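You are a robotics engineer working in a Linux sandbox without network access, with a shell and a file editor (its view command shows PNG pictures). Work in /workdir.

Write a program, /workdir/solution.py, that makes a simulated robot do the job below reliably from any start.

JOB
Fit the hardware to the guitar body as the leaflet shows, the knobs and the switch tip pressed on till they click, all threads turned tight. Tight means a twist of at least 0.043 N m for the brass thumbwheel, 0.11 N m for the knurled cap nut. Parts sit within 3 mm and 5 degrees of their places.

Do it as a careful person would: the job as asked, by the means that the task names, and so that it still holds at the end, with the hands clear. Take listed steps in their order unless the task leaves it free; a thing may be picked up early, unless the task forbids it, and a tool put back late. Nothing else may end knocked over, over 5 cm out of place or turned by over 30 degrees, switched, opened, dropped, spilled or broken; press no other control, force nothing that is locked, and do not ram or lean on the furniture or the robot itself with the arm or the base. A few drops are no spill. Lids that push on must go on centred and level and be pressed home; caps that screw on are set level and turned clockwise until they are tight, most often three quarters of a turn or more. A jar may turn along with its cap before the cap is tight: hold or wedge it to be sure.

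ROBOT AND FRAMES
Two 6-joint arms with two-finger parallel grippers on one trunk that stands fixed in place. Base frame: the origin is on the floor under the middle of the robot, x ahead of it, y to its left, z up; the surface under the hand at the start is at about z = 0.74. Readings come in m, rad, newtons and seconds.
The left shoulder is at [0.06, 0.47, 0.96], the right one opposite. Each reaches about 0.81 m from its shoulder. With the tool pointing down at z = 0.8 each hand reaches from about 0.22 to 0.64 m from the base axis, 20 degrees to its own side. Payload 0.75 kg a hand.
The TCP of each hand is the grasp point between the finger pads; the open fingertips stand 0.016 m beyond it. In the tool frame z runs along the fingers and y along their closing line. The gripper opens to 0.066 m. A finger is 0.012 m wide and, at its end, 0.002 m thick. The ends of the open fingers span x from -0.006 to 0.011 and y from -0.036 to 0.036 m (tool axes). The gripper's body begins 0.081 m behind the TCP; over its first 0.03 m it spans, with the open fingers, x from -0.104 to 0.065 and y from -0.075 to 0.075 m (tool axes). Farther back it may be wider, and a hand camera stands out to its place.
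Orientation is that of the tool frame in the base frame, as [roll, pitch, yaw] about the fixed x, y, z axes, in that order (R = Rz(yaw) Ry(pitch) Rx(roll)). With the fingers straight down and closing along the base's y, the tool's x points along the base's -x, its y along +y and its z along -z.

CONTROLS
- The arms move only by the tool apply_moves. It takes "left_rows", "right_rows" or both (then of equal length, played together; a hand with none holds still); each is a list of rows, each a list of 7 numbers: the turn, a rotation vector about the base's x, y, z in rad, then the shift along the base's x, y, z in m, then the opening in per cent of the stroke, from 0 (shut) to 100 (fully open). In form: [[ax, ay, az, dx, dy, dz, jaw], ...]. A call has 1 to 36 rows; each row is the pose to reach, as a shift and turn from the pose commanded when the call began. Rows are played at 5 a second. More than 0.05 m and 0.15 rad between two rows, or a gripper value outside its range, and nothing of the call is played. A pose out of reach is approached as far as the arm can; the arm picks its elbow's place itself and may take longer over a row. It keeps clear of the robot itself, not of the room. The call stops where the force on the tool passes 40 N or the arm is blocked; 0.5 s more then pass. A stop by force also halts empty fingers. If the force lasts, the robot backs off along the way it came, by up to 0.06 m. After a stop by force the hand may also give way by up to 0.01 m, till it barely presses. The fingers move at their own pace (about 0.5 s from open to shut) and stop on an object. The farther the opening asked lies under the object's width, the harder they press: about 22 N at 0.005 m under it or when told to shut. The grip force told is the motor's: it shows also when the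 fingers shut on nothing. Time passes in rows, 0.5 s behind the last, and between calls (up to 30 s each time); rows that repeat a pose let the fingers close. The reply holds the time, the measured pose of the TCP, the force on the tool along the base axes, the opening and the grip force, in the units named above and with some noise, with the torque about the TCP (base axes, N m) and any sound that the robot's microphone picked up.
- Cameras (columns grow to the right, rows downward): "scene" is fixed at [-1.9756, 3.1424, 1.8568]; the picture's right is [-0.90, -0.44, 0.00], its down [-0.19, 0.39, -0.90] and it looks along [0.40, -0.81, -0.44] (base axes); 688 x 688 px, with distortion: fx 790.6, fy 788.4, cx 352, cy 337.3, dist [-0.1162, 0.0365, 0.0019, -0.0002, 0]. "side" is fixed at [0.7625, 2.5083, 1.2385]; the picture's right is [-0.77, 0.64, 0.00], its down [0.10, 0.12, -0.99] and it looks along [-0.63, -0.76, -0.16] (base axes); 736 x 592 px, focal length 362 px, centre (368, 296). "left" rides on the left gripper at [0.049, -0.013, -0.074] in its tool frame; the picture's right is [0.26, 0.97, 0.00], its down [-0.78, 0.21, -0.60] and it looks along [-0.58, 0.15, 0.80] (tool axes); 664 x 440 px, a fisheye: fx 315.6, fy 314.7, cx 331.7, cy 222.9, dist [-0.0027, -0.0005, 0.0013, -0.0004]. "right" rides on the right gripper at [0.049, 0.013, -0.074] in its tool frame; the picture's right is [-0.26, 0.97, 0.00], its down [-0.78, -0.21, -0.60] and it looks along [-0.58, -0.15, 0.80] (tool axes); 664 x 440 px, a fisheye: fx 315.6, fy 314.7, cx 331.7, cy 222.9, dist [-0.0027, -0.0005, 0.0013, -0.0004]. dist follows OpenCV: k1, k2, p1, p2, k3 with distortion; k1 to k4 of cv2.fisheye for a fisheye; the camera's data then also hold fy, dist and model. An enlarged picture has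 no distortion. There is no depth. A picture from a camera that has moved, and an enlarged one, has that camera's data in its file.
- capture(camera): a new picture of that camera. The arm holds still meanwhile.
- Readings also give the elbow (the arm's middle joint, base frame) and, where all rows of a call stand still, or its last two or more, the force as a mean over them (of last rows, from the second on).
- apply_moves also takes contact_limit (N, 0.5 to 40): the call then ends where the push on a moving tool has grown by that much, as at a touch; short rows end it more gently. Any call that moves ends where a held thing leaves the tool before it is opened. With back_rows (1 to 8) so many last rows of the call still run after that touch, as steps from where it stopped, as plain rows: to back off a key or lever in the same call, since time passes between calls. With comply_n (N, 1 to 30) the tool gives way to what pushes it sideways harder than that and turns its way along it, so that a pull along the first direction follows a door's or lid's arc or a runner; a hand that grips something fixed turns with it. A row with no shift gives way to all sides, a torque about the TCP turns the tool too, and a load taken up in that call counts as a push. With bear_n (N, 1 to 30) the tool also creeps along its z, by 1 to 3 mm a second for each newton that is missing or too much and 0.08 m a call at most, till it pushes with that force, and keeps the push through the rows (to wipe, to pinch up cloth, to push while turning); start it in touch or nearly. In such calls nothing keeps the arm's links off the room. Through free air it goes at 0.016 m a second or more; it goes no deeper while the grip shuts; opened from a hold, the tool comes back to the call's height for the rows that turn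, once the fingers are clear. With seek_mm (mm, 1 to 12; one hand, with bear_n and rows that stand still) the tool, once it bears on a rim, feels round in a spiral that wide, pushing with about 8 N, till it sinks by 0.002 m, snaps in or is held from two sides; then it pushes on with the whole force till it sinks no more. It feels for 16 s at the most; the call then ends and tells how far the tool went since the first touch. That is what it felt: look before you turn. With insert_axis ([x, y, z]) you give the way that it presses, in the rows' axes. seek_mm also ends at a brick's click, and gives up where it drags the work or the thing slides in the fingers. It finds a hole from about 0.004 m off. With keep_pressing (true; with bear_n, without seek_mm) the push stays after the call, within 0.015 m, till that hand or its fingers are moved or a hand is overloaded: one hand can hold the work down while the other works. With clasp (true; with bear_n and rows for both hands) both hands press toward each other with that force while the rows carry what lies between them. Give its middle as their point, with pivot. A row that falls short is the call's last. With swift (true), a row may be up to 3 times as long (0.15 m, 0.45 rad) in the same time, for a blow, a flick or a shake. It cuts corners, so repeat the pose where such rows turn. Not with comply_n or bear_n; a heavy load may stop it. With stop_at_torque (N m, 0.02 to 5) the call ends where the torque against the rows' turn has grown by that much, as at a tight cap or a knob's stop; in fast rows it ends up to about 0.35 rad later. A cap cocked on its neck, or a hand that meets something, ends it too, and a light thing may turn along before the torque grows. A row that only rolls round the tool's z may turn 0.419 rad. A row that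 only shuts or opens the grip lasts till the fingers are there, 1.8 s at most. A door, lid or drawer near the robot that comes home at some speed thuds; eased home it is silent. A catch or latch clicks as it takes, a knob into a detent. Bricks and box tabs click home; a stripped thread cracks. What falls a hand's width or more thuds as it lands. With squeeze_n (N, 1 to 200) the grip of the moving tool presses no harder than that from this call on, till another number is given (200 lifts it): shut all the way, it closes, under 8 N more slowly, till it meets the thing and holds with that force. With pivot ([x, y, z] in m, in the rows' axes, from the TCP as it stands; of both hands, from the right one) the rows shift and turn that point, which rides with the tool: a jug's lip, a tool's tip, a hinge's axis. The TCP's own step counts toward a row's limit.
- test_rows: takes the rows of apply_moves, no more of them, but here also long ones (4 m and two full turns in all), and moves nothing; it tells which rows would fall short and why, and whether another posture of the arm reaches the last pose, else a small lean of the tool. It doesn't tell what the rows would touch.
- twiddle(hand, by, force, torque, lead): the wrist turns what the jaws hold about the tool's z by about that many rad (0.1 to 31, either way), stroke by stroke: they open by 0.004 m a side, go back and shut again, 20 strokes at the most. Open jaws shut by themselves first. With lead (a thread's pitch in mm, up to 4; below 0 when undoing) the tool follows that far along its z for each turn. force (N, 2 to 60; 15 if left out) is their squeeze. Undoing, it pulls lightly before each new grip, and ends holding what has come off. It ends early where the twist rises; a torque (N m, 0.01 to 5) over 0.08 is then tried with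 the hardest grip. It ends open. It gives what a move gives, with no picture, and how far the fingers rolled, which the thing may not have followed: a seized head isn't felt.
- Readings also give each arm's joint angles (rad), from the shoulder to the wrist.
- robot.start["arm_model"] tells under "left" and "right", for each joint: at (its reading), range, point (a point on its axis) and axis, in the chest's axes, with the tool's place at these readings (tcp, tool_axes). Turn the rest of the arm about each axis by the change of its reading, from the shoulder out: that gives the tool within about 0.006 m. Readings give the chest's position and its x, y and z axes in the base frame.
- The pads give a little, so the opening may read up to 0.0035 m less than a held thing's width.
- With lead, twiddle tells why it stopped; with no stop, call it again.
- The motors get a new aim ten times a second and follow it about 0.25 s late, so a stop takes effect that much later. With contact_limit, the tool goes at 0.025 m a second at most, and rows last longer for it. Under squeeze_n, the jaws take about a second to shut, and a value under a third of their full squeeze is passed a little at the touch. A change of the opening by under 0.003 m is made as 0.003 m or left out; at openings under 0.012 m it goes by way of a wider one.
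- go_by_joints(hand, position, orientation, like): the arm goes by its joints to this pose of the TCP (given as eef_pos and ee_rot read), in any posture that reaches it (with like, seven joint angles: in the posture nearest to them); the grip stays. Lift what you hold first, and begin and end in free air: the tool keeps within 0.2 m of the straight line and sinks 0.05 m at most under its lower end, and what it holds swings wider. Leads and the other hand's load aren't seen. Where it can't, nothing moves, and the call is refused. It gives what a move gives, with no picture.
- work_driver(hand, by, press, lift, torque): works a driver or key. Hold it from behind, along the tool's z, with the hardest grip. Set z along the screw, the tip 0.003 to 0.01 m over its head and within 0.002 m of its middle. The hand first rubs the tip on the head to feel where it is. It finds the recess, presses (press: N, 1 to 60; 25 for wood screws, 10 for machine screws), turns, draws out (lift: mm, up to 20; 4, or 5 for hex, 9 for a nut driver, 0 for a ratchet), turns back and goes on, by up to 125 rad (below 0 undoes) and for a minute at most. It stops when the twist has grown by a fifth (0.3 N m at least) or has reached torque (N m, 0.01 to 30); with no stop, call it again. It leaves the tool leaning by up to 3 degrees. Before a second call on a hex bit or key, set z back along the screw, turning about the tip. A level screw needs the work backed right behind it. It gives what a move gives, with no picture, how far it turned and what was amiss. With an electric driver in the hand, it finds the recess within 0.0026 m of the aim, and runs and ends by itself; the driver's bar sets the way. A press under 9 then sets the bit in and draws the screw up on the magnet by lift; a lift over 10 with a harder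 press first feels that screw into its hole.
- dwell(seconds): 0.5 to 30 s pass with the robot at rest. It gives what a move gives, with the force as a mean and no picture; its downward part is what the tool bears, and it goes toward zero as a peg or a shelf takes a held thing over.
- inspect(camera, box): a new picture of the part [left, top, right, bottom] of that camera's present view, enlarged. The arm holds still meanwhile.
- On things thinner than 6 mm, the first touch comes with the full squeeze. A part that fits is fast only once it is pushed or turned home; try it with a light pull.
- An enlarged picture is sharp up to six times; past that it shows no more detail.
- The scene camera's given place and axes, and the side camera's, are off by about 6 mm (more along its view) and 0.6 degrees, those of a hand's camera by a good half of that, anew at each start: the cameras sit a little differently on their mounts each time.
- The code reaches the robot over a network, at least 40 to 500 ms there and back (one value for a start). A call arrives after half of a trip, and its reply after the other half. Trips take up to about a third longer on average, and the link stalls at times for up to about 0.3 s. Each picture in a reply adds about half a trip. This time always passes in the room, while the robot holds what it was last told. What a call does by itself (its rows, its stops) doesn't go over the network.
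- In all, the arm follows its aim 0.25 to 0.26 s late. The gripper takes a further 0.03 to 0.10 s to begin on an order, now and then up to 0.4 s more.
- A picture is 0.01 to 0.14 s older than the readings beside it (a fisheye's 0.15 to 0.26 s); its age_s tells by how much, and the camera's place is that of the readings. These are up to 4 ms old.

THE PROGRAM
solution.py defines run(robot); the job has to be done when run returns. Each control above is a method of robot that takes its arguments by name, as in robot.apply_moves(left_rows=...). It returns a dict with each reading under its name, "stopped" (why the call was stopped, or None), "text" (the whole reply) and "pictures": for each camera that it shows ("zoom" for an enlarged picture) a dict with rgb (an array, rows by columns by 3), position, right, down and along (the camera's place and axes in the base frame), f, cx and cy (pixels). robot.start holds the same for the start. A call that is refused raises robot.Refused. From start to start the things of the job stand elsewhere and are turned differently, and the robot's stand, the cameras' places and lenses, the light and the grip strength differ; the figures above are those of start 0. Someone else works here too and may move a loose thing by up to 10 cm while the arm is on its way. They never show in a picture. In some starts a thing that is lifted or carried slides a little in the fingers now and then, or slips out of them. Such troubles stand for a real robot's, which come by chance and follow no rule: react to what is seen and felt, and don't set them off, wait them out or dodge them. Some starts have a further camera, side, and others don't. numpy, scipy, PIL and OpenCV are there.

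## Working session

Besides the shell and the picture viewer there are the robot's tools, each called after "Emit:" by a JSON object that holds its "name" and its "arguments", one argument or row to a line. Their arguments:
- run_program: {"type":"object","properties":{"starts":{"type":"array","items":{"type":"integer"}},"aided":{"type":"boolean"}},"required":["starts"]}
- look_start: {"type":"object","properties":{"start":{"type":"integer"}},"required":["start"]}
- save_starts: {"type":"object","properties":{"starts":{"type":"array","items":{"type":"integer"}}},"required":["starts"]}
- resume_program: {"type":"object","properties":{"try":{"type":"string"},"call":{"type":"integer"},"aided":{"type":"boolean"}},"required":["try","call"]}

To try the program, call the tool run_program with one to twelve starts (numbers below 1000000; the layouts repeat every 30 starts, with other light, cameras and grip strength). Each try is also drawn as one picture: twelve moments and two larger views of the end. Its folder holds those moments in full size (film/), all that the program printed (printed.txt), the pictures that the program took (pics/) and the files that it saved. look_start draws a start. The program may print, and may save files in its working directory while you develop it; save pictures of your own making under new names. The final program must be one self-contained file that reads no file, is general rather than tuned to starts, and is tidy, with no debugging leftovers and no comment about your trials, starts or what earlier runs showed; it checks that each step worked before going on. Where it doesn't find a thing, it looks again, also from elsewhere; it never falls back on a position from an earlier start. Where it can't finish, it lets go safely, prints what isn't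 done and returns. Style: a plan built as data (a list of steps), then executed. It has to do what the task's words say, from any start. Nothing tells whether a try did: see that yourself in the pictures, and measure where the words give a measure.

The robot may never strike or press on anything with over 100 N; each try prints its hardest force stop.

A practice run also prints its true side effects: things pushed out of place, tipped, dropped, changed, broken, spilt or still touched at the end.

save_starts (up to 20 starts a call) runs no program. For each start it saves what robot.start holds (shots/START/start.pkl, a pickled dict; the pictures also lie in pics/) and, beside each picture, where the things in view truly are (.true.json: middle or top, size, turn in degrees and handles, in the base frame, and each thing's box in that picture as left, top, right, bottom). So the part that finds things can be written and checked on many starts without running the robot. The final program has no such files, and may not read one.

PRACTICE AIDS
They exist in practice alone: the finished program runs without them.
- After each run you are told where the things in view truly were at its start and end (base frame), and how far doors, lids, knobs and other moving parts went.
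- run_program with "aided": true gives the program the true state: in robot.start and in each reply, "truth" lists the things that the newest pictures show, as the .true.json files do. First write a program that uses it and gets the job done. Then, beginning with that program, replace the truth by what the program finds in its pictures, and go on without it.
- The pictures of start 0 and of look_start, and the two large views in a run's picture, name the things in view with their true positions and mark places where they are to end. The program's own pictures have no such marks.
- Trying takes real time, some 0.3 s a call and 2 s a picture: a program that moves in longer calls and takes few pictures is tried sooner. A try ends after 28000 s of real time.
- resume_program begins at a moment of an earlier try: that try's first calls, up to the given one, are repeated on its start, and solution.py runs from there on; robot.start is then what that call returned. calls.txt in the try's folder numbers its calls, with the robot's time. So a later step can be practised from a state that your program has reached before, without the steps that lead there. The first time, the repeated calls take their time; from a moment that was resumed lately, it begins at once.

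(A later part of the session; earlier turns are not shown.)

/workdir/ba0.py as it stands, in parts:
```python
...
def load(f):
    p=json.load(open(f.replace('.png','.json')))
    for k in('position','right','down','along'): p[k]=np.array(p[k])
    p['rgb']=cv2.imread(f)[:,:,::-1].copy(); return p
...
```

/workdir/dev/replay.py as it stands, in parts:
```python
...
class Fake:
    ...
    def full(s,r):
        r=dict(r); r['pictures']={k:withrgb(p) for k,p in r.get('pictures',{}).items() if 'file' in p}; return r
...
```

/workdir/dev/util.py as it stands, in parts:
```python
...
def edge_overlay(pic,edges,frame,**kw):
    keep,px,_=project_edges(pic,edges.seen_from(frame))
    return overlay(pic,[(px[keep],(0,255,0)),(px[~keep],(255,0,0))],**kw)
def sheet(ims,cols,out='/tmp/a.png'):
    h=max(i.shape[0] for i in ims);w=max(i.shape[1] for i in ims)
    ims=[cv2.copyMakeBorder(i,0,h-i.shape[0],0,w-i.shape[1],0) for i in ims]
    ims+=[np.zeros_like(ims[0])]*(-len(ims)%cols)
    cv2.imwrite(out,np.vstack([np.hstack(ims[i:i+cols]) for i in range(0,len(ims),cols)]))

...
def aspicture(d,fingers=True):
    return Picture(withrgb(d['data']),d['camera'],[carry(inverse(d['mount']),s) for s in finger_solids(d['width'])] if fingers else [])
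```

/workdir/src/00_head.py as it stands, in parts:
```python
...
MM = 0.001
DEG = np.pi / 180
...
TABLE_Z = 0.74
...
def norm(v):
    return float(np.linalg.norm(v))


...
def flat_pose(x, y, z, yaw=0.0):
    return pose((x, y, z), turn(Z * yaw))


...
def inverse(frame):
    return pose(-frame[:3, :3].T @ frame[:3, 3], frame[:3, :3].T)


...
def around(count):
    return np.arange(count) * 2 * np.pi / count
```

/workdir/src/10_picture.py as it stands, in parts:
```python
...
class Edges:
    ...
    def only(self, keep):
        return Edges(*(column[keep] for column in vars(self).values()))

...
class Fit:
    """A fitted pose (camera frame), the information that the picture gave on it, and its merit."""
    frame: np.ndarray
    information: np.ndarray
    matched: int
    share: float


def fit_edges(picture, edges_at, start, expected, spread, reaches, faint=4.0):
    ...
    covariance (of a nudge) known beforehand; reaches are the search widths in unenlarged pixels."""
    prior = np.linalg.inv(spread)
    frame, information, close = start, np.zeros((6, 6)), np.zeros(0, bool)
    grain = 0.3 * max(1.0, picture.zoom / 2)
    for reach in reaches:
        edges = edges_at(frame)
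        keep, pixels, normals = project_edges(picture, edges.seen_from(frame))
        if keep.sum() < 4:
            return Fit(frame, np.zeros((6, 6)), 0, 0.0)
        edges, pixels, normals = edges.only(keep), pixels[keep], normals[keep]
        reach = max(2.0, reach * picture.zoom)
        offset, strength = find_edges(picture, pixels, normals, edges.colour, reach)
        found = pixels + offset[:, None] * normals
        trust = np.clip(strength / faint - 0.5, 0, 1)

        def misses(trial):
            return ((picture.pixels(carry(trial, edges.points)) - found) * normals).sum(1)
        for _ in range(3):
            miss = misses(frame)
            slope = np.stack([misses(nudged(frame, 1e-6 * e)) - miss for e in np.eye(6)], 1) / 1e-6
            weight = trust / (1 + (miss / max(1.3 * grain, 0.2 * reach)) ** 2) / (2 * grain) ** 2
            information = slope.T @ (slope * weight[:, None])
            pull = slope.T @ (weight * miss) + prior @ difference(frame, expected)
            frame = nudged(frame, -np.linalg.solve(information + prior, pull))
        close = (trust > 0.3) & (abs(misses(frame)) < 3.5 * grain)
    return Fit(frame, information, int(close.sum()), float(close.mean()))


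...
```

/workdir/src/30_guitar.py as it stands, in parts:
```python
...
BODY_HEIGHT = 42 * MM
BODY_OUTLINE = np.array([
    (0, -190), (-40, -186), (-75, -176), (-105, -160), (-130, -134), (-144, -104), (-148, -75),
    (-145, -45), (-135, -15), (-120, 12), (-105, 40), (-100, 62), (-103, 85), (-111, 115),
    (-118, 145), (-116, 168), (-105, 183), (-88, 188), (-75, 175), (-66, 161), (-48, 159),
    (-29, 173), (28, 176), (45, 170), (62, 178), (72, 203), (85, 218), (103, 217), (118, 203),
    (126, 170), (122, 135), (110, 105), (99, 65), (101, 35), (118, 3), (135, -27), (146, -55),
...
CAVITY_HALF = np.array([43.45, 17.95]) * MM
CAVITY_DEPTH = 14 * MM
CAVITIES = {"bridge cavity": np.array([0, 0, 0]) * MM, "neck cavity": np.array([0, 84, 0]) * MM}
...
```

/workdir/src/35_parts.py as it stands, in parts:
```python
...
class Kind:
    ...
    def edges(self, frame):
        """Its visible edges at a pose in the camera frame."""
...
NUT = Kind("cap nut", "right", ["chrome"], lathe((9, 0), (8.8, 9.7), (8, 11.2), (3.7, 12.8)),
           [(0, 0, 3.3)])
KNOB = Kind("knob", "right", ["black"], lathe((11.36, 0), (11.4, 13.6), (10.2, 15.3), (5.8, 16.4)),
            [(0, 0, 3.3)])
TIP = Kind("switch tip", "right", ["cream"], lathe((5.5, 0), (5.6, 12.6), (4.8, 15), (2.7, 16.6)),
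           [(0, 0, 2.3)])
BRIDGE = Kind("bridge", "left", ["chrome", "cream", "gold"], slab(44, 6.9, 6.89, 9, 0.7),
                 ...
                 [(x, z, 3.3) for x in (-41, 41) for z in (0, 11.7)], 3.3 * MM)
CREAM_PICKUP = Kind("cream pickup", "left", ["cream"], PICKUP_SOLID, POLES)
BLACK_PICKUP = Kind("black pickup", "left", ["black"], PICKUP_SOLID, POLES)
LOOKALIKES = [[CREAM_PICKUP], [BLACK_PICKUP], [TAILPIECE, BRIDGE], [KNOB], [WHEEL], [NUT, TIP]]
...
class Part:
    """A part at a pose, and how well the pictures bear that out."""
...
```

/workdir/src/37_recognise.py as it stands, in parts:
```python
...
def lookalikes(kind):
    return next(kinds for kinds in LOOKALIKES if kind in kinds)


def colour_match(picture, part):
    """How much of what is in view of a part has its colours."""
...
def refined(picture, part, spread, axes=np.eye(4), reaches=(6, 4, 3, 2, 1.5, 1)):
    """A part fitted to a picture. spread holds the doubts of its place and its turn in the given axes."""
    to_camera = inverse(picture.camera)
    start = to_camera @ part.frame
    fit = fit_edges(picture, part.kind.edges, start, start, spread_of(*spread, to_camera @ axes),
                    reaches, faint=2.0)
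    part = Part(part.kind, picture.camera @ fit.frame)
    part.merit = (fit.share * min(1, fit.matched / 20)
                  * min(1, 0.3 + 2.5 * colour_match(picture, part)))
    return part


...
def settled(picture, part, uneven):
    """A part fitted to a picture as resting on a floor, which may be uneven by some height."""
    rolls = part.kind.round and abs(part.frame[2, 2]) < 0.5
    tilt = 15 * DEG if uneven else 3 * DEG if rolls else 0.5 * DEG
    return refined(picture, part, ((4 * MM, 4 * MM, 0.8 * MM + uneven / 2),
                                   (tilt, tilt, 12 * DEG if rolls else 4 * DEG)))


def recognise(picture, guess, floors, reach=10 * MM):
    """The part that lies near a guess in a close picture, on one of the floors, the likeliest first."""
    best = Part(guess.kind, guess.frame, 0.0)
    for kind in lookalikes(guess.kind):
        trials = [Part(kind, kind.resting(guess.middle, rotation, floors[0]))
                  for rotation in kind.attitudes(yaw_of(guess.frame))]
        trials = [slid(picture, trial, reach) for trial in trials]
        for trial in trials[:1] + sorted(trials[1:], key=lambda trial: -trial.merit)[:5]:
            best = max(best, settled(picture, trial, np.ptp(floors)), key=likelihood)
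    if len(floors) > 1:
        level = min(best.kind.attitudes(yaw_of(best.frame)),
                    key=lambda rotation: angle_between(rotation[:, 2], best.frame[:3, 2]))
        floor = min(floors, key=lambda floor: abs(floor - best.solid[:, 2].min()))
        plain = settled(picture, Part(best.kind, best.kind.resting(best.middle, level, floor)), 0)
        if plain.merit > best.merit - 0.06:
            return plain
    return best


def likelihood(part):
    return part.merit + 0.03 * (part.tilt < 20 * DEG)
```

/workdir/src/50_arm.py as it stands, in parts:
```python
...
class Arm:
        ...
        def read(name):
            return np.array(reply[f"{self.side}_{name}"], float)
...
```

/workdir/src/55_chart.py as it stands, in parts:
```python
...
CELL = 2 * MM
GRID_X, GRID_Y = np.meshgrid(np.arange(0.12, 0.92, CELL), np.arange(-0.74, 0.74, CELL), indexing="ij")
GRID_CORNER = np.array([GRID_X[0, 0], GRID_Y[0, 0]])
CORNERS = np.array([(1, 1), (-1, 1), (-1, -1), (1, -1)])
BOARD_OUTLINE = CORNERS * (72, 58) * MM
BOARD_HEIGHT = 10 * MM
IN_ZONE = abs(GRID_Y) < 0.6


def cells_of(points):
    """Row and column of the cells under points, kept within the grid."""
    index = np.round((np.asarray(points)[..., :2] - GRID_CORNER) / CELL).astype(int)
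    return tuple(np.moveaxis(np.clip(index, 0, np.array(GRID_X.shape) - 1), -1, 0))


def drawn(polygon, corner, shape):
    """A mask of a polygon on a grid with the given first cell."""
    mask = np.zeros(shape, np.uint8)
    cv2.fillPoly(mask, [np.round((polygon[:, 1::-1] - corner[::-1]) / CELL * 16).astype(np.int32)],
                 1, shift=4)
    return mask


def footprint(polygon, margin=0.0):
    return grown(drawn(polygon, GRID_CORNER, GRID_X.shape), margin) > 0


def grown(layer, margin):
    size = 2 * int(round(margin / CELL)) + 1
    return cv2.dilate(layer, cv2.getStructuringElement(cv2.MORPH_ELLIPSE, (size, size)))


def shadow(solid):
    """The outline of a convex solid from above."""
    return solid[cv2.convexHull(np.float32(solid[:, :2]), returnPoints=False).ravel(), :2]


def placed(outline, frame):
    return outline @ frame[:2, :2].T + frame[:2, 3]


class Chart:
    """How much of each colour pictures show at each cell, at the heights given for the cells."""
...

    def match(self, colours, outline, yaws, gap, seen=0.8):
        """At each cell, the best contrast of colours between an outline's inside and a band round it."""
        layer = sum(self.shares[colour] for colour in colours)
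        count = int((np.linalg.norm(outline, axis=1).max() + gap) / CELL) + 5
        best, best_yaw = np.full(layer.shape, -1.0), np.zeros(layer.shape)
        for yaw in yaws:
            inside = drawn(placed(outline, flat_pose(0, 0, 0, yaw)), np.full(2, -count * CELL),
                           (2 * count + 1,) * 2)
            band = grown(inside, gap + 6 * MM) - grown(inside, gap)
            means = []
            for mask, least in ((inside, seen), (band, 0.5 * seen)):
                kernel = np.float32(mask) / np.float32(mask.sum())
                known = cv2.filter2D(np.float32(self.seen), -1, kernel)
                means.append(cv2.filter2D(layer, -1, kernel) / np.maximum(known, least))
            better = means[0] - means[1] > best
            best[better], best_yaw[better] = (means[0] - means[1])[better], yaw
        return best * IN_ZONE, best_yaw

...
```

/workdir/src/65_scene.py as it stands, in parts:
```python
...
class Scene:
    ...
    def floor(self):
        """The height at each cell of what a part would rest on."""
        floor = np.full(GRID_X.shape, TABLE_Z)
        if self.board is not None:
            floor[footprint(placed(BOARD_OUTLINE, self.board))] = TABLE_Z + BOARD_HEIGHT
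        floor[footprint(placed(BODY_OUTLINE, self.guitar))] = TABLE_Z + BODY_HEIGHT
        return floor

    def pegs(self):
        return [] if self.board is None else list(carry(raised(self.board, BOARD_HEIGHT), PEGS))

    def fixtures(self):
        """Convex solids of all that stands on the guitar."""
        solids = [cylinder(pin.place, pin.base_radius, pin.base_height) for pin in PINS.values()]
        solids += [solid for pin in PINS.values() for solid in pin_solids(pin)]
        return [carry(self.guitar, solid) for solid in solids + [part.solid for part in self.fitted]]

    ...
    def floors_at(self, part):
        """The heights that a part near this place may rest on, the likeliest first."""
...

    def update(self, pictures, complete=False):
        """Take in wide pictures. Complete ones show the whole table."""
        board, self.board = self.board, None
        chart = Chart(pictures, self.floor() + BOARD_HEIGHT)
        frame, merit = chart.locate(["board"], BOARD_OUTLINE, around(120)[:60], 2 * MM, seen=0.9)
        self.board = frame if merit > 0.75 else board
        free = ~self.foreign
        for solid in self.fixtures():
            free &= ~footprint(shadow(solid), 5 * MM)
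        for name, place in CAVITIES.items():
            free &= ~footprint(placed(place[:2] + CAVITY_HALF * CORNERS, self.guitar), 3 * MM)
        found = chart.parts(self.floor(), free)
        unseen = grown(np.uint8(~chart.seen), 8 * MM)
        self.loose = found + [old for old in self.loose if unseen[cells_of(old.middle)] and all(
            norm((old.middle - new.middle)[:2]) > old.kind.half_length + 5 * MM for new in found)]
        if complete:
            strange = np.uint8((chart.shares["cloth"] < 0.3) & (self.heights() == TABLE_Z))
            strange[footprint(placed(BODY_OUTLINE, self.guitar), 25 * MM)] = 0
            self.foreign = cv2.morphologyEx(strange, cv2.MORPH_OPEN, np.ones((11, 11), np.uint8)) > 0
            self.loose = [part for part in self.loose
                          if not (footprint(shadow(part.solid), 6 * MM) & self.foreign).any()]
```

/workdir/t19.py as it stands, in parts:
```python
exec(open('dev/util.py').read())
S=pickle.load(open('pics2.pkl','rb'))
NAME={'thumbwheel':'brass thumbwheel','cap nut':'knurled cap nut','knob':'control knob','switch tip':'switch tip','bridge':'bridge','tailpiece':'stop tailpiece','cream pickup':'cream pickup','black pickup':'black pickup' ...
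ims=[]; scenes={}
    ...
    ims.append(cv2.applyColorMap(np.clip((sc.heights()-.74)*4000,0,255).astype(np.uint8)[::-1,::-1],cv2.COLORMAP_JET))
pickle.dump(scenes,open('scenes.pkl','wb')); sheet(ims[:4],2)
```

View /tmp/a.png

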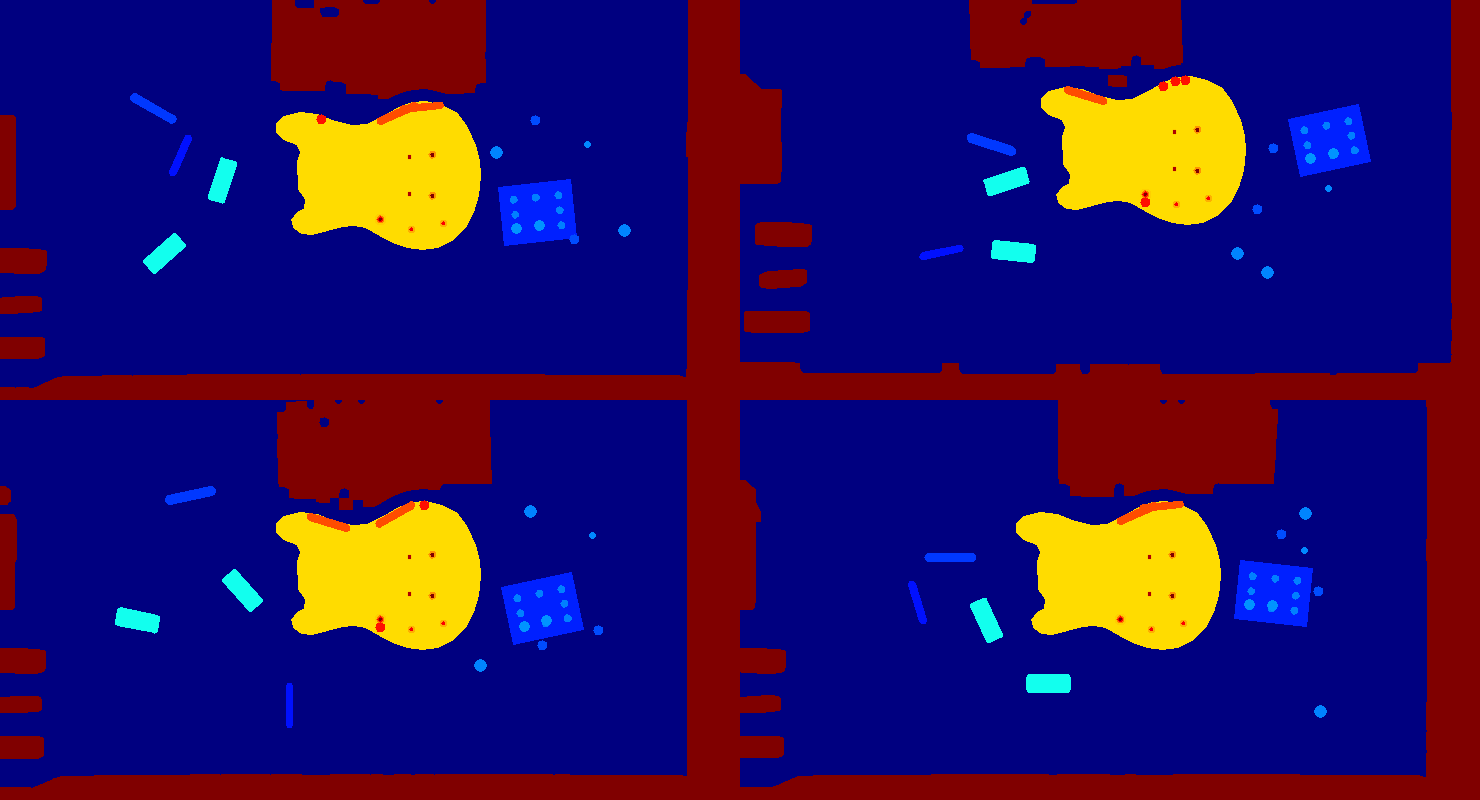

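```bash
cd /workdir; python3 - <<'E'
p='/workdir/src/55_chart.py'; s=open(p).read()
s=s[:s.index('    def match')]+'''    def matches(self, colours, outline, yaws, free, gap, stride=1, seen=0.8):
        """Places on free cells where colours fill an outline and end there: rows of merit, x, y, yaw."""
        layer = np.dstack([sum(self.shares[colour] for colour in colours), np.float32(self.seen)])
        likely = free & (cv2.blur(layer[..., 0], (3, 3)) > 0.3)
        centres = np.argwhere(likely[::stride, ::stride])[:30000] * stride
        if not len(centres):
            return np.zeros((0, 4))
        count = int((np.linalg.norm(outline, axis=1).max() + gap) / CELL) + 5
        inside = drawn(outline, np.full(2, -count * CELL), (2 * count + 1,) * 2)
        probes = [np.argwhere(mask) - count
                  for mask in (inside, grown(inside, gap + 6 * MM) - grown(inside, gap))]
        probes = [np.random.default_rng(0).permutation(cells)[:160] for cells in probes]
        merits = []
        for yaw in yaws:
            means = []
            for cells, least in zip(probes, (seen, seen / 2)):
                spots = np.float32(centres[:, None] + placed(cells, flat_pose(0, 0, 0, yaw)))
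                share, known = cv2.remap(layer, spots[..., 1], spots[..., 0], cv2.INTER_NEAREST).mean(1).T
                means.append(share / np.maximum(known, least))
            merits.append(means[0] - means[1])
        rows = np.c_[np.max(merits, 0), GRID_CORNER + CELL * centres, np.take(yaws, np.argmax(merits, 0))]
        return rows[np.argsort(-rows[:, 0])]

    def parts(self, floor, free, shallow):
        """The parts on the free cells, big ones first. Black ones are looked for on shallow cells only."""
        found, free = [], free.copy()
        for kinds in LOOKALIKES:
            cells = free & shallow if kinds[0].colours == ["black"] else free
            rows = [(*row, kind) for kind in kinds for row in self.matches(
                kind.colours, shadow(kind.solid), [0] if kind.round else around(60)[:30], cells,
                kind.height / 5)]
            for merit, x, y, yaw, kind in sorted(rows, key=lambda row: -row[0]):
                if merit > (0.3 if kind.round else 0.5) and free[cells_of((x, y))]:
                    found.append(Part(kind, flat_pose(x, y, floor[cells_of((x, y))], yaw), merit))
                    free &= ~footprint(shadow(found[-1].solid), 3 * MM + kind.height / 3)
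        return found

    def foreign(self, known):
        """The cells of things that are too big or too far out to be parts, apart from known ones."""
        strange = np.uint8((self.shares["cloth"] < 0.3) & ~known)
        strange = cv2.morphologyEx(strange, cv2.MORPH_OPEN, np.ones((7, 7), np.uint8))
        _, labels, sizes, _ = cv2.connectedComponentsWithStats(strange)
        big = sizes[labels, cv2.CC_STAT_AREA] * CELL ** 2 > 0.015
        return (strange > 0) & (big | np.isin(labels, labels[~IN_ZONE]))


'''
s=s.replace("IN_ZONE = abs(GRID_Y) < 0.6\n","IN_ZONE = (abs(GRID_Y) < 0.62) & (GRID_X > 0.16) & (GRID_X < 0.9)\n")
open(p,'w').write(s)
p='/workdir/src/65_scene.py'; s=open(p).read()
s=s[:s.index('    def update')]+'''    def update(self, pictures, complete=False):
        """Take in wide pictures. Complete ones show the whole table."""
        body = footprint(placed(BODY_OUTLINE, self.guitar))
        chart = Chart(pictures, TABLE_Z + BOARD_HEIGHT + body * BODY_HEIGHT)
        for merit, x, y, yaw in chart.matches(["board"], BOARD_OUTLINE, around(120)[:60],
                                              IN_ZONE & ~body, 2 * MM, 2, 0.9)[:1]:
            if merit > 0.7:
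                self.board = flat_pose(x, y, TABLE_Z, yaw)
        floor = self.floor()
        if complete:
            self.foreign = chart.foreign(grown(np.uint8(floor > TABLE_Z), 20 * MM) > 0)
        free = IN_ZONE & ~(body & (grown(np.uint8(~body), 18 * MM) > 0))
        free &= grown(np.uint8(self.foreign), 8 * MM) == 0
        for solid in self.fixtures():
            free &= ~footprint(shadow(solid), 9 * MM)
        found = chart.parts(floor, free, ~self.cavities(12 * MM))
        unseen = grown(np.uint8(~chart.seen), 8 * MM)
        self.loose = found + [old for old in self.loose if unseen[cells_of(old.middle)] and all(
            norm((old.middle - new.middle)[:2]) > old.kind.half_length + 5 * MM for new in found)]


'''
s=s.replace('''        floor[footprint(placed(BODY_OUTLINE, self.guitar))] = TABLE_Z + BODY_HEIGHT
        return floor
''','''        floor[footprint(placed(BODY_OUTLINE, self.guitar))] = TABLE_Z + BODY_HEIGHT
        return floor - self.cavities(-2 * MM) * CAVITY_DEPTH

    def cavities(self, margin):
        return np.any([footprint(placed(place[:2] + (CAVITY_HALF + margin) * CORNERS, self.guitar))
                       for place in CAVITIES.values()], 0)
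''')
open(p,'w').write(s)
E
python3 t19.py
```

```text
016_start32 10.9s board [-5. -3.] 0.0
   11 pickup 0.90 e2 y0; pickup 0.80 e3 y-1; lpiece 0.92 e2 y-2; bridge 0.81 e1 y-2; knob 0.87 e4; knob 0.81 e5; bwheel 0.78 e3; bwheel 0.77 e2; ch tip 0.82 e6; ap nut 0.74 e6; ap nut 0.61 e2
016_start37 7.6s board [-3.  1.] 0.0
   11 pickup 0.91 e4 y-3; pickup 0.76 e6 y1; lpiece 0.91 e1 y0; bridge 0.80 e1 y0; knob 0.84 e0; knob 0.82 e1; bwheel 0.88 e3; bwheel 0.74 e2; ch tip 0.91 e1; ap nut 0.84 e1; ap nut 0.81 e1
016_start38 6.6s board [ 0. -3.] -1.0
   11 pickup 0.91 e1 y0; pickup 0.76 e4 y2; bridge 0.80 e3 y-1; lpiece 0.77 e1 y0; knob 0.87 e1; knob 0.83 e1; bwheel 0.78 e2; bwheel 0.73 e4; ap nut 0.81 e2; ch tip 0.81 e1; ap nut 0.63 e1
016_start40 11.8s board [-3. -1.] -2.0
   11 pickup 0.87 e1 y-2; pickup 0.86 e1 y-3; lpiece 0.86 e4 y3; bridge 0.83 e4 y2; knob 0.86 e3; knob 0.84 e1; bwheel 0.79 e3; bwheel 0.79 e1; ch tip 0.91 e6; ap nut 0.77 e4; ap nut 0.61 e2
016_start47 7.7s board [-3. -1.] 0.0
   11 pickup 0.80 e2 y-2; pickup 0.82 e1 y-1; lpiece 0.88 e3 y2; bridge 0.78 e3 y1; knob 0.85 e1; knob 0.84 e1; bwheel 0.77 e3; bwheel 0.72 e3; ap nut 0.79 e1; ch tip 0.76 e1; ap nut 0.56 e3
016_start51 12.1s board [-2. -3.] 0.0
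   11 pickup 0.77 e2 y-5; pickup 0.83 e4 y-5; lpiece 0.90 e4 y-2; bridge 0.78 e4 y-2; knob 0.88 e4; knob 0.83 e2; bwheel 0.71 e7; bwheel 0.69 e4; ch tip 0.66 e4; ap nut 0.60 e4; ap nut 0.41 e6
016_start54 13.2s board [1. 1.] 0.0
   11 pickup 0.85 e2 y2; pickup 0.87 e3 y-3; lpiece 0.89 e1 y1; bridge 0.67 e1 y-2; knob 0.84 e1; knob 0.84 e3; bwheel 0.73 e2; bwheel 0.71 e3; ap nut 0.78 e1; ch tip 0.77 e2; ap nut 0.67 e2
```

```bash
cd /workdir; cat > t20.py <<'E'
exec(open('dev/util.py').read())
S=pickle.load(open('pics2.pkl','rb')); scenes=pickle.load(open('scenes.pkl','rb'))
K={'brass thumbwheel':WHEEL,'knurled cap nut':NUT,'control knob':KNOB,'switch tip':TIP,'bridge':BRIDGE,'stop tailpiece':TAILPIECE,'cream pickup':CREAM_PICKUP,'black pickup':BLACK_PICKUP}
def tr_of(d):
    T=[t for t in d['truth'] if t['name']==d['tag'][1]]
    return min(T,key=lambda t:norm(np.array(t['centre'])-d['tag'][2])) if T else None
rng=np.random.default_rng(0); bad=[]; stats={}; t0=time.time(); n=0
for i,d in enumerate(S):
    if not(d['tag'] and d['tag'][0]=='close' and tr_of(d)): continue
    t=tr_of(d); k=K[t['name']]; sc,cl=scenes[d['run']]; p=aspicture(d); p.cloth=cl[d['side']]; n+=1
    c=np.array(t['centre']); gk=k if rng.random()<.7 else lookalikes(k)[rng.integers(len(lookalikes(k)))]
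    g=Part(gk,flat_pose(*(c[:2]+rng.normal(size=2)*.003),.74,np.radians(t['yaw']+90+rng.normal()*3)))
    if not k.round and t['tilt']>45: continue
    fl=sc.floors_at(g); r=recognise(p,g,fl); e=(r.middle-c)*1000; tilt=np.degrees(r.tilt); tt=t['tilt'] if k is not WHEEL else min(t['tilt'],180-t['tilt'])
    ok=r.kind is k and abs(tilt-tt)<8 and norm(e[:2])<3 and r.merit>.55
    stats.setdefault((k.name,tt>45),[]).append([r.merit,*e,ok])
    if not ok:
        print(i,d['run'][-2:],k.name,r.kind.name,'m %.2f'%r.merit,e.round(1),round(tilt),t['tilt'],np.round(fl,3),'col %.2f'%colour_match(p,r))
        F=inverse(p.camera)@r.frame; bad.append(cv2.resize(edge_overlay(p,r.kind.edges(F),F,rad=40,text=str(i)),(310,310),interpolation=cv2.INTER_AREA))
for k,v in stats.items(): v=np.array(v); print(k,len(v),'ok',v[:,4].sum(),'merit',np.percentile(v[:,0],[0,25,50]).round(2),'e',np.median(v[:,1:4],0).round(1),v[:,1:4].std(0).round(1))
print((time.time()-t0)/n)
if bad: sheet(bad[:18],6)
E
python3 t20.py
```

```text
17 32 cream pickup cream pickup m 1.00 [-1.6 -0.4 -0.8] 180 0 [0.74] col 0.91
23 32 black pickup black pickup m 0.77 [ 0.2 -1.   3.4] 90 0 [0.74] col 0.91
36 32 cap nut cap nut m 0.90 [-4.  -3.2 -2.5] 0 0 [0.74] col 0.90
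37 32 knob knob m 0.90 [-2.8 -3.2 -1.1] 0 0 [0.74] col 0.97
41 32 knob knob m 0.95 [-3.  -2.6 -0.8] 0 0 [0.74] col 0.97
42 32 knob knob m 0.88 [-2.9 -2.  -2.1] 0 0 [0.74] col 0.97
43 32 thumbwheel thumbwheel m 0.80 [-3.1 -0.5  0.7] 0 0 [0.756 0.75 ] col 0.87
47 32 thumbwheel thumbwheel m 0.86 [-3.2 -1.6  1.1] 0 180 [0.75 0.74] col 0.86
54 32 switch tip switch tip m 1.00 [-3.7 -3.7 -1.4] 1 0 [0.74] col 0.97
77 37 black pickup black pickup m 0.94 [-0.2 -0.7 -1. ] 180 0 [0.74] col 0.77
138 38 cream pickup cream pickup m 1.00 [-2.3 -0.3 -1.4] 180 0 [0.74] col 0.82
142 38 cream pickup cream pickup m 1.00 [-2.5  0.6 -1.7] 180 0 [0.74] col 0.98
143 38 black pickup black pickup m 0.94 [-1.4  0.8 -2.4] 180 0 [0.74] col 0.81
147 38 black pickup black pickup m 1.00 [-1.   1.1 -3. ] 180 0 [0.74] col 0.85
148 38 bridge bridge m 0.55 [-1.  -1.  -2.5] 180 0 [0.74] col 0.71
153 38 tailpiece tailpiece m 0.73 [-2.6  1.3 -4. ] 179 0 [0.74] col 0.85
160 38 cap nut cap nut m 0.65 [ 0.6 -0.2 -1.7] 98 88 [0.74] col 0.78
177 38 thumbwheel thumbwheel m 0.69 [ 1.2 -0.6 -3.7] 32 45 [0.756 0.75 ] col 0.78
178 38 thumbwheel thumbwheel m 0.79 [0.8 1.4 2.7] 100 45 [0.756 0.75 ] col 0.90
201 40 cream pickup cream pickup m 1.00 [-1.6 -1.6 -0.6] 180 0 [0.74] col 0.82
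202 40 black pickup black pickup m 0.75 [-1.  -0.7  5.3] 90 0 [0.74] col 0.91
209 40 tailpiece tailpiece m 0.65 [-2.7 -1.5  0.8] 91 0 [0.74] col 0.70
210 40 cap nut cap nut m 0.83 [-3.4 -1.4 -1.9] 0 0 [0.74] col 0.88
211 40 knob knob m 0.82 [-5.2 -1.5 -3.3] 0 0 [0.74] col 0.95
222 40 thumbwheel thumbwheel m 0.78 [-3.6  0.4  1.5] 0 180 [0.75] col 0.84
223 40 thumbwheel thumbwheel m 0.76 [-2.3  2.1  1.7] 0 180 [0.75] col 0.85
224 40 thumbwheel thumbwheel m 0.86 [-3.2 -0.2  1.5] 0 0 [0.756 0.75 ] col 0.85
228 40 thumbwheel thumbwheel m 0.82 [-3.1 -0.2  0.7] 0 180 [0.75] col 0.86
230 40 cap nut cap nut m 0.73 [-3.4 -0.1 -0.3] 90 86 [0.74] col 0.81
232 40 switch tip switch tip m 0.95 [-3.7 -1.7 -1.1] 90 89 [0.74] col 0.99
233 40 switch tip switch tip m 0.93 [-3.4 -0.9 -1.8] 93 89 [0.74] col 0.98
259 47 cream pickup cream pickup m 1.00 [-1.7 -0.9 -0.8] 180 0 [0.74] col 0.98
260 47 black pickup black pickup m 0.83 [ 0.2 -0.9 -3.1] 180 0 [0.74] col 0.99
264 47 black pickup black pickup m 0.97 [ 1.  -0.6 -3. ] 180 0 [0.74] col 0.98
321 51 cream pickup cream pickup m 1.00 [-2.2  0.  -1.1] 180 0 [0.74] col 0.97
322 51 black pickup black pickup m 0.83 [-0.4 -2.5  2.1] 89 0 [0.74] col 0.91
324 51 tailpiece bridge m 0.56 [-10.1   8.6   0.3] 90 0 [0.74] col 0.70
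328 51 tailpiece bridge m 0.68 [ 0.3 -4.5 -1.2] 180 0 [0.74] col 0.90
330 51 cap nut cap nut m 0.67 [ 0.  -0.1  0.3] 94 86 [0.74 0.75] col 0.49
331 51 cap nut cap nut m 0.73 [ 2.6 -2.7 -9.8] 7 28 [0.75  0.756] col 0.91
332 51 cap nut cap nut m 0.67 [ 0.4 -0.3 -0.4] 16 28 [0.75  0.756] col 0.76
333 51 knob knob m 0.00 [3.2 1.  0.2] 0 0 [0.74] col 0.00
367 54 cream pickup cream pickup m 1.00 [-2.3  0.7 -1.4] 180 0 [0.74] col 0.93
368 54 black pickup black pickup m 0.92 [-2.5  1.  -2.1] 180 0 [0.74] col 0.86
372 54 black pickup black pickup m 0.90 [-1.4  1.3 -3.6] 180 0 [0.74] col 0.94
373 54 bridge tailpiece m 0.72 [-7.2  1.2 -0.7] 92 0 [0.74] col 0.80
378 54 tailpiece tailpiece m 0.44 [-0.1  1.1 -2.1] 0 0 [0.74] col 0.75
396 54 switch tip switch tip m 0.41 [-0.6  3.6  0.6] 90 89 [0.75] col 0.99
('cream pickup', False) 9 ok 2.0 merit [0.98 1.   1.  ] e [-1.7 -0.2 -0.8] [0.6 0.7 0.6]
('black pickup', False) 11 ok 1.0 merit [0.75 0.83 0.9 ] e [-0.4 -0.6 -2.1] [1.  1.1 2.9]
('bridge', False) 9 ok 7.0 merit [0.55 0.81 0.94] e [-1.3 -0.1 -2. ] [2.  0.9 0.9]
('tailpiece', False) 9 ok 4.0 merit [0.44 0.65 0.68] e [-1.9 -0.6 -1.4] [2.9 3.4 1.4]
('cap nut', True) 10 ok 7.0 merit [0.63 0.68 0.75] e [-1.1 -0.4 -0.5] [1.2 1.  1.8]
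('cap nut', False) 16 ok 12.0 merit [0.67 0.78 0.83] e [ 0.3 -0.5 -0.6] [1.7 1.2 2.4]
('knob', False) 18 ok 13.0 merit [0.   0.82 0.88] e [-1.  -0.2  0.1] [1.9 1.4 1.2]
('thumbwheel', False) 35 ok 27.0 merit [0.69 0.81 0.83] e [-1.1 -0.2  1.7] [1.3 0.9 1.3]
('switch tip', False) 4 ok 3.0 merit [1. 1. 1.] e [-2.1 -1.2 -0.8] [1.  1.2 1.1]
('knob', True) 6 ok 6.0 merit [0.72 0.89 0.91] e [-0.5  0.1 -0. ] [0.6 0.5 0.5]
('switch tip', True) 6 ok 3.0 merit [0.4  0.94 0.96] e [-0.1 -0.3  0.9] [1.9 1.7 1.3]
1.684196171185649
```

View /tmp/a.png

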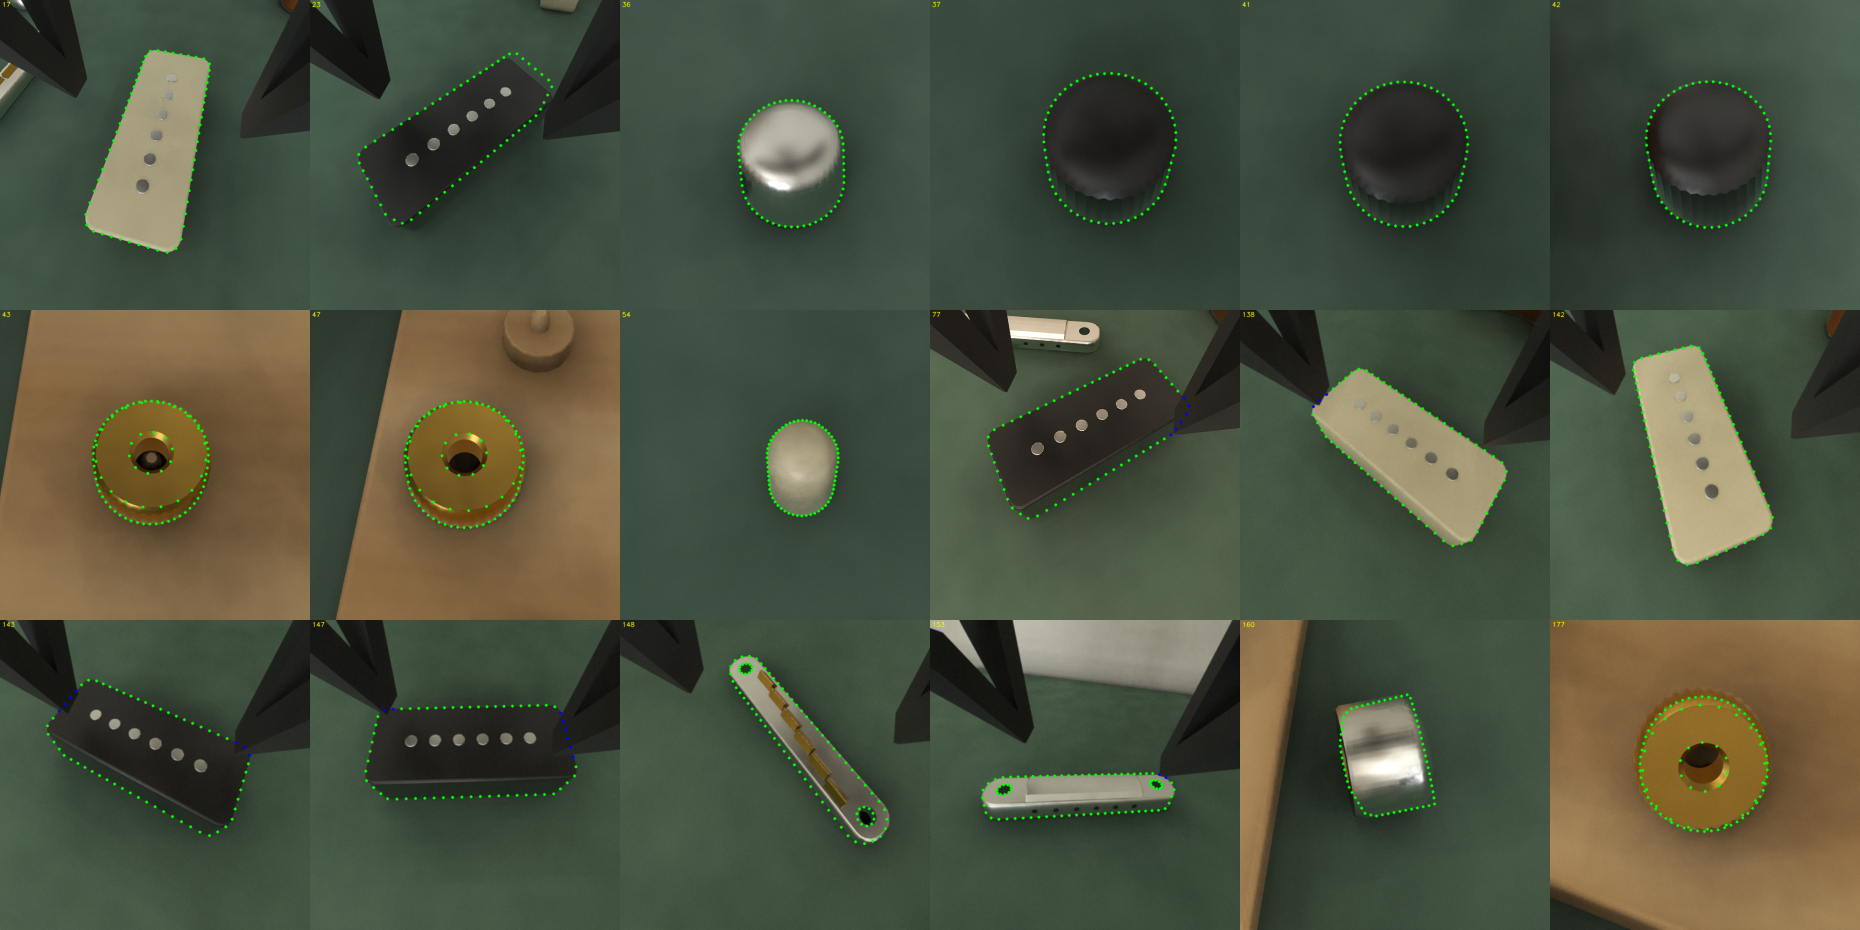

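```bash
cd /workdir; python3 - <<'E'
p='/workdir/src/10_picture.py'; s=open(p).read()
s=s.replace('''    """A fitted pose (camera frame), the information that the picture gave on it, and its merit."""
    frame: np.ndarray
    information: np.ndarray
    matched: int
    share: float
''','''    """A fitted pose (camera frame), the picture's information on it, and the edge points found or not."""
    frame: np.ndarray
    information: np.ndarray
    matched: int
    missed: int

    @property
    def share(self):
        return self.matched / max(1, self.matched + self.missed)
''')
s=s.replace("return Fit(frame, np.zeros((6, 6)), 0, 0.0)","return Fit(frame, np.zeros((6, 6)), 0, 0)")
s=s.replace("return Fit(frame, information, int(close.sum()), float(close.mean()))","return Fit(frame, information, int(close.sum()), int((~close).sum()))")
open(p,'w').write(s)
p='/workdir/src/37_recognise.py'; s=open(p).read()
s=s.replace('''    part.merit = (fit.share * min(1, fit.matched / 20)
                  * min(1, 0.3 + 2.5 * colour_match(picture, part)))
''','''    part.merit = (fit.matched - fit.missed / 2) / 60 * min(1, 0.2 + 2.5 * colour_match(picture, part))
''')
s=s.replace("0.8 * MM + uneven / 2","1.3 * MM + uneven / 2").replace("else 0.5 * DEG","else 0.7 * DEG")
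s=s.replace("return part.merit + 0.03 * (part.tilt < 20 * DEG)","return part.merit + (0.05 if part.kind.round else 0.15) * (part.tilt < 20 * DEG)").replace("best.merit - 0.06","best.merit - 0.1")
open(p,'w').write(s)
p='/workdir/src/35_parts.py'; s=open(p).read()
s=s.replace("[(0, 0, 3.3)])\nKNOB","[(0, 0, 3.3), (0, 0, 8.9)])\nKNOB").replace("[(0, 0, 2.3)])","[(0, 0, 2.3), (0, 0, 5.4)])")
open(p,'w').write(s)
E
sed -i 's/norm(e\[:2\])<3 and r.merit>.55/norm(e[:2])<6.5 and r.merit>.35/; s/    if not k.round and t\[.tilt.\]>45: continue//' t20.py; python3 t20.py
```

```text
21 32 cream pickup cream pickup m 0.00 [ 1.1  3.9 -4.5] 0 90 [0.74] col 0.58
22 32 cream pickup cream pickup m 0.00 [-3.8 -1.9 -4.5] 0 90 [0.74] col 0.67
54 32 switch tip switch tip m 1.18 [-3.9 -3.7 -4.2] 179 0 [0.74] col 0.93
103 37 cap nut cap nut m 0.85 [-0.3 -0.  -2.8] 180 0 [0.74] col 0.65
148 38 bridge tailpiece m 0.60 [-5.1 -3.  -6. ] 85 0 [0.74] col 0.60
153 38 tailpiece tailpiece m 0.78 [-2.5  1.5 -4.2] 179 0 [0.74] col 0.85
154 38 cap nut cap nut m 0.95 [ 0.2 -1.3 -2.1] 179 0 [0.74] col 0.62
158 38 cap nut cap nut m 1.00 [-0.  -1.2 -2.2] 179 0 [0.74] col 0.59
177 38 thumbwheel thumbwheel m 0.93 [ 1.2 -0.6 -3.7] 32 45 [0.756 0.75 ] col 0.77
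178 38 thumbwheel thumbwheel m 1.02 [0.7 1.4 2.7] 100 45 [0.756 0.75 ] col 0.90
179 38 switch tip switch tip m 1.15 [-1.5 -1.  -1.6] 180 0 [0.74] col 0.91
207 40 bridge tailpiece m 0.04 [ 1.7  1.  -1.3] 0 90 [0.74] col 0.55
208 40 bridge bridge m 0.16 [-1.3 -1.8 -3.1] 0 90 [0.74] col 0.80
209 40 tailpiece bridge m 0.53 [-1.7  3.2 -1.3] 0 0 [0.74] col 0.65
210 40 cap nut cap nut m 0.93 [-3.8 -1.4 -4.6] 180 0 [0.74] col 0.78
260 47 black pickup black pickup m 0.60 [-8.6  2.8 -2. ] 0 0 [0.74] col 0.90
270 47 tailpiece tailpiece m 0.00 [-1.9 -2.3 -3.1] 0 90 [0.74] col 0.00
271 47 tailpiece tailpiece m 0.00 [-1.2  2.2 -3.1] 0 90 [0.74] col 0.00
283 47 cap nut cap nut m 0.72 [ 0.3  0.6 -4.5] 179 0 [0.75] col 0.65
287 47 cap nut cap nut m 0.88 [ 1.1 -0.4 -6.1] 179 0 [0.75] col 0.64
324 51 tailpiece bridge m 0.33 [-10.1   8.7   0.4] 90 0 [0.74] col 0.71
328 51 tailpiece bridge m 0.54 [-0.3 -4.7 -0. ] 180 0 [0.74] col 0.87
331 51 cap nut cap nut m 0.60 [ 2.7 -2.7 -9.9] 8 28 [0.75  0.756] col 0.91
332 51 cap nut cap nut m 0.57 [ 0.4 -0.3 -0.3] 16 28 [0.75  0.756] col 0.76
333 51 knob knob m 0.00 [3.2 1.  0.2] 0 0 [0.74] col 0.00
335 51 switch tip switch tip m 1.18 [-1.7 -1.2 -2.9] 179 0 [0.74] col 0.80
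378 54 tailpiece tailpiece m 0.21 [-0.1  1.  -2.2] 0 0 [0.74] col 0.74
393 54 cap nut cap nut m 0.95 [-1.  -0.8 -2.8] 179 0 [0.74] col 0.62
396 54 switch tip switch tip m 0.14 [-0.6  3.6  0.6] 90 89 [0.75] col 0.99
402 54 cap nut cap nut m 0.88 [ 0.1  1.6 -3.4] 180 0 [0.74] col 0.64
406 54 cap nut cap nut m 1.00 [ 1.7  1.7 -2.4] 179 0 [0.74] col 0.64
('cream pickup', False) 9 ok 9.0 merit [0.48 1.7  1.7 ] e [-1.7 -0.2 -0.1] [0.6 0.7 0.4]
('cream pickup', True) 2 ok 0.0 merit [0. 0. 0.] e [-1.4  1.  -4.5] [2.4 2.9 0. ]
('black pickup', False) 11 ok 10.0 merit [0.6  0.74 1.1 ] e [-1.3  0.2 -1.6] [2.4 1.3 0.8]
('bridge', False) 9 ok 8.0 merit [0.6  0.98 1.21] e [-1.3 -0.1 -2.3] [1.4 1.2 1.5]
('tailpiece', False) 9 ok 4.0 merit [0.21 0.52 0.78] e [-1.5 -0.2 -1.4] [2.9 3.5 1.4]
('cap nut', True) 10 ok 10.0 merit [0.42 0.65 0.74] e [-1.  -0.9 -1. ] [1.  0.8 1.9]
('cap nut', False) 16 ok 5.0 merit [0.57 0.76 0.86] e [ 0.  -0.5 -2.5] [1.6 1.2 2.4]
('knob', False) 18 ok 17.0 merit [0.   0.78 0.84] e [-1.  -0.2  0.2] [1.8 1.4 1.4]
('thumbwheel', False) 35 ok 33.0 merit [0.92 1.11 1.15] e [-1.1 -0.1  1.9] [1.3 1.  1.4]
('switch tip', False) 4 ok 1.0 merit [1.   1.11 1.16] e [-2.2 -1.1 -2.5] [1.  1.2 1. ]
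('bridge', True) 4 ok 2.0 merit [0.04 0.13 0.45] e [ 1.6  0.6 -0.3] [1.3 1.2 1.6]
('knob', True) 6 ok 6.0 merit [0.57 0.8  0.88] e [-0.5  0.1 -0.2] [0.7 0.5 0.5]
('switch tip', True) 6 ok 5.0 merit [0.14 0.95 0.96] e [-0.1 -0.3  1. ] [1.9 1.7 1.5]
('tailpiece', True) 2 ok 0.0 merit [0. 0. 0.] e [-1.6 -0.  -3.1] [0.4 2.2 0. ]
1.7488893870766282
```

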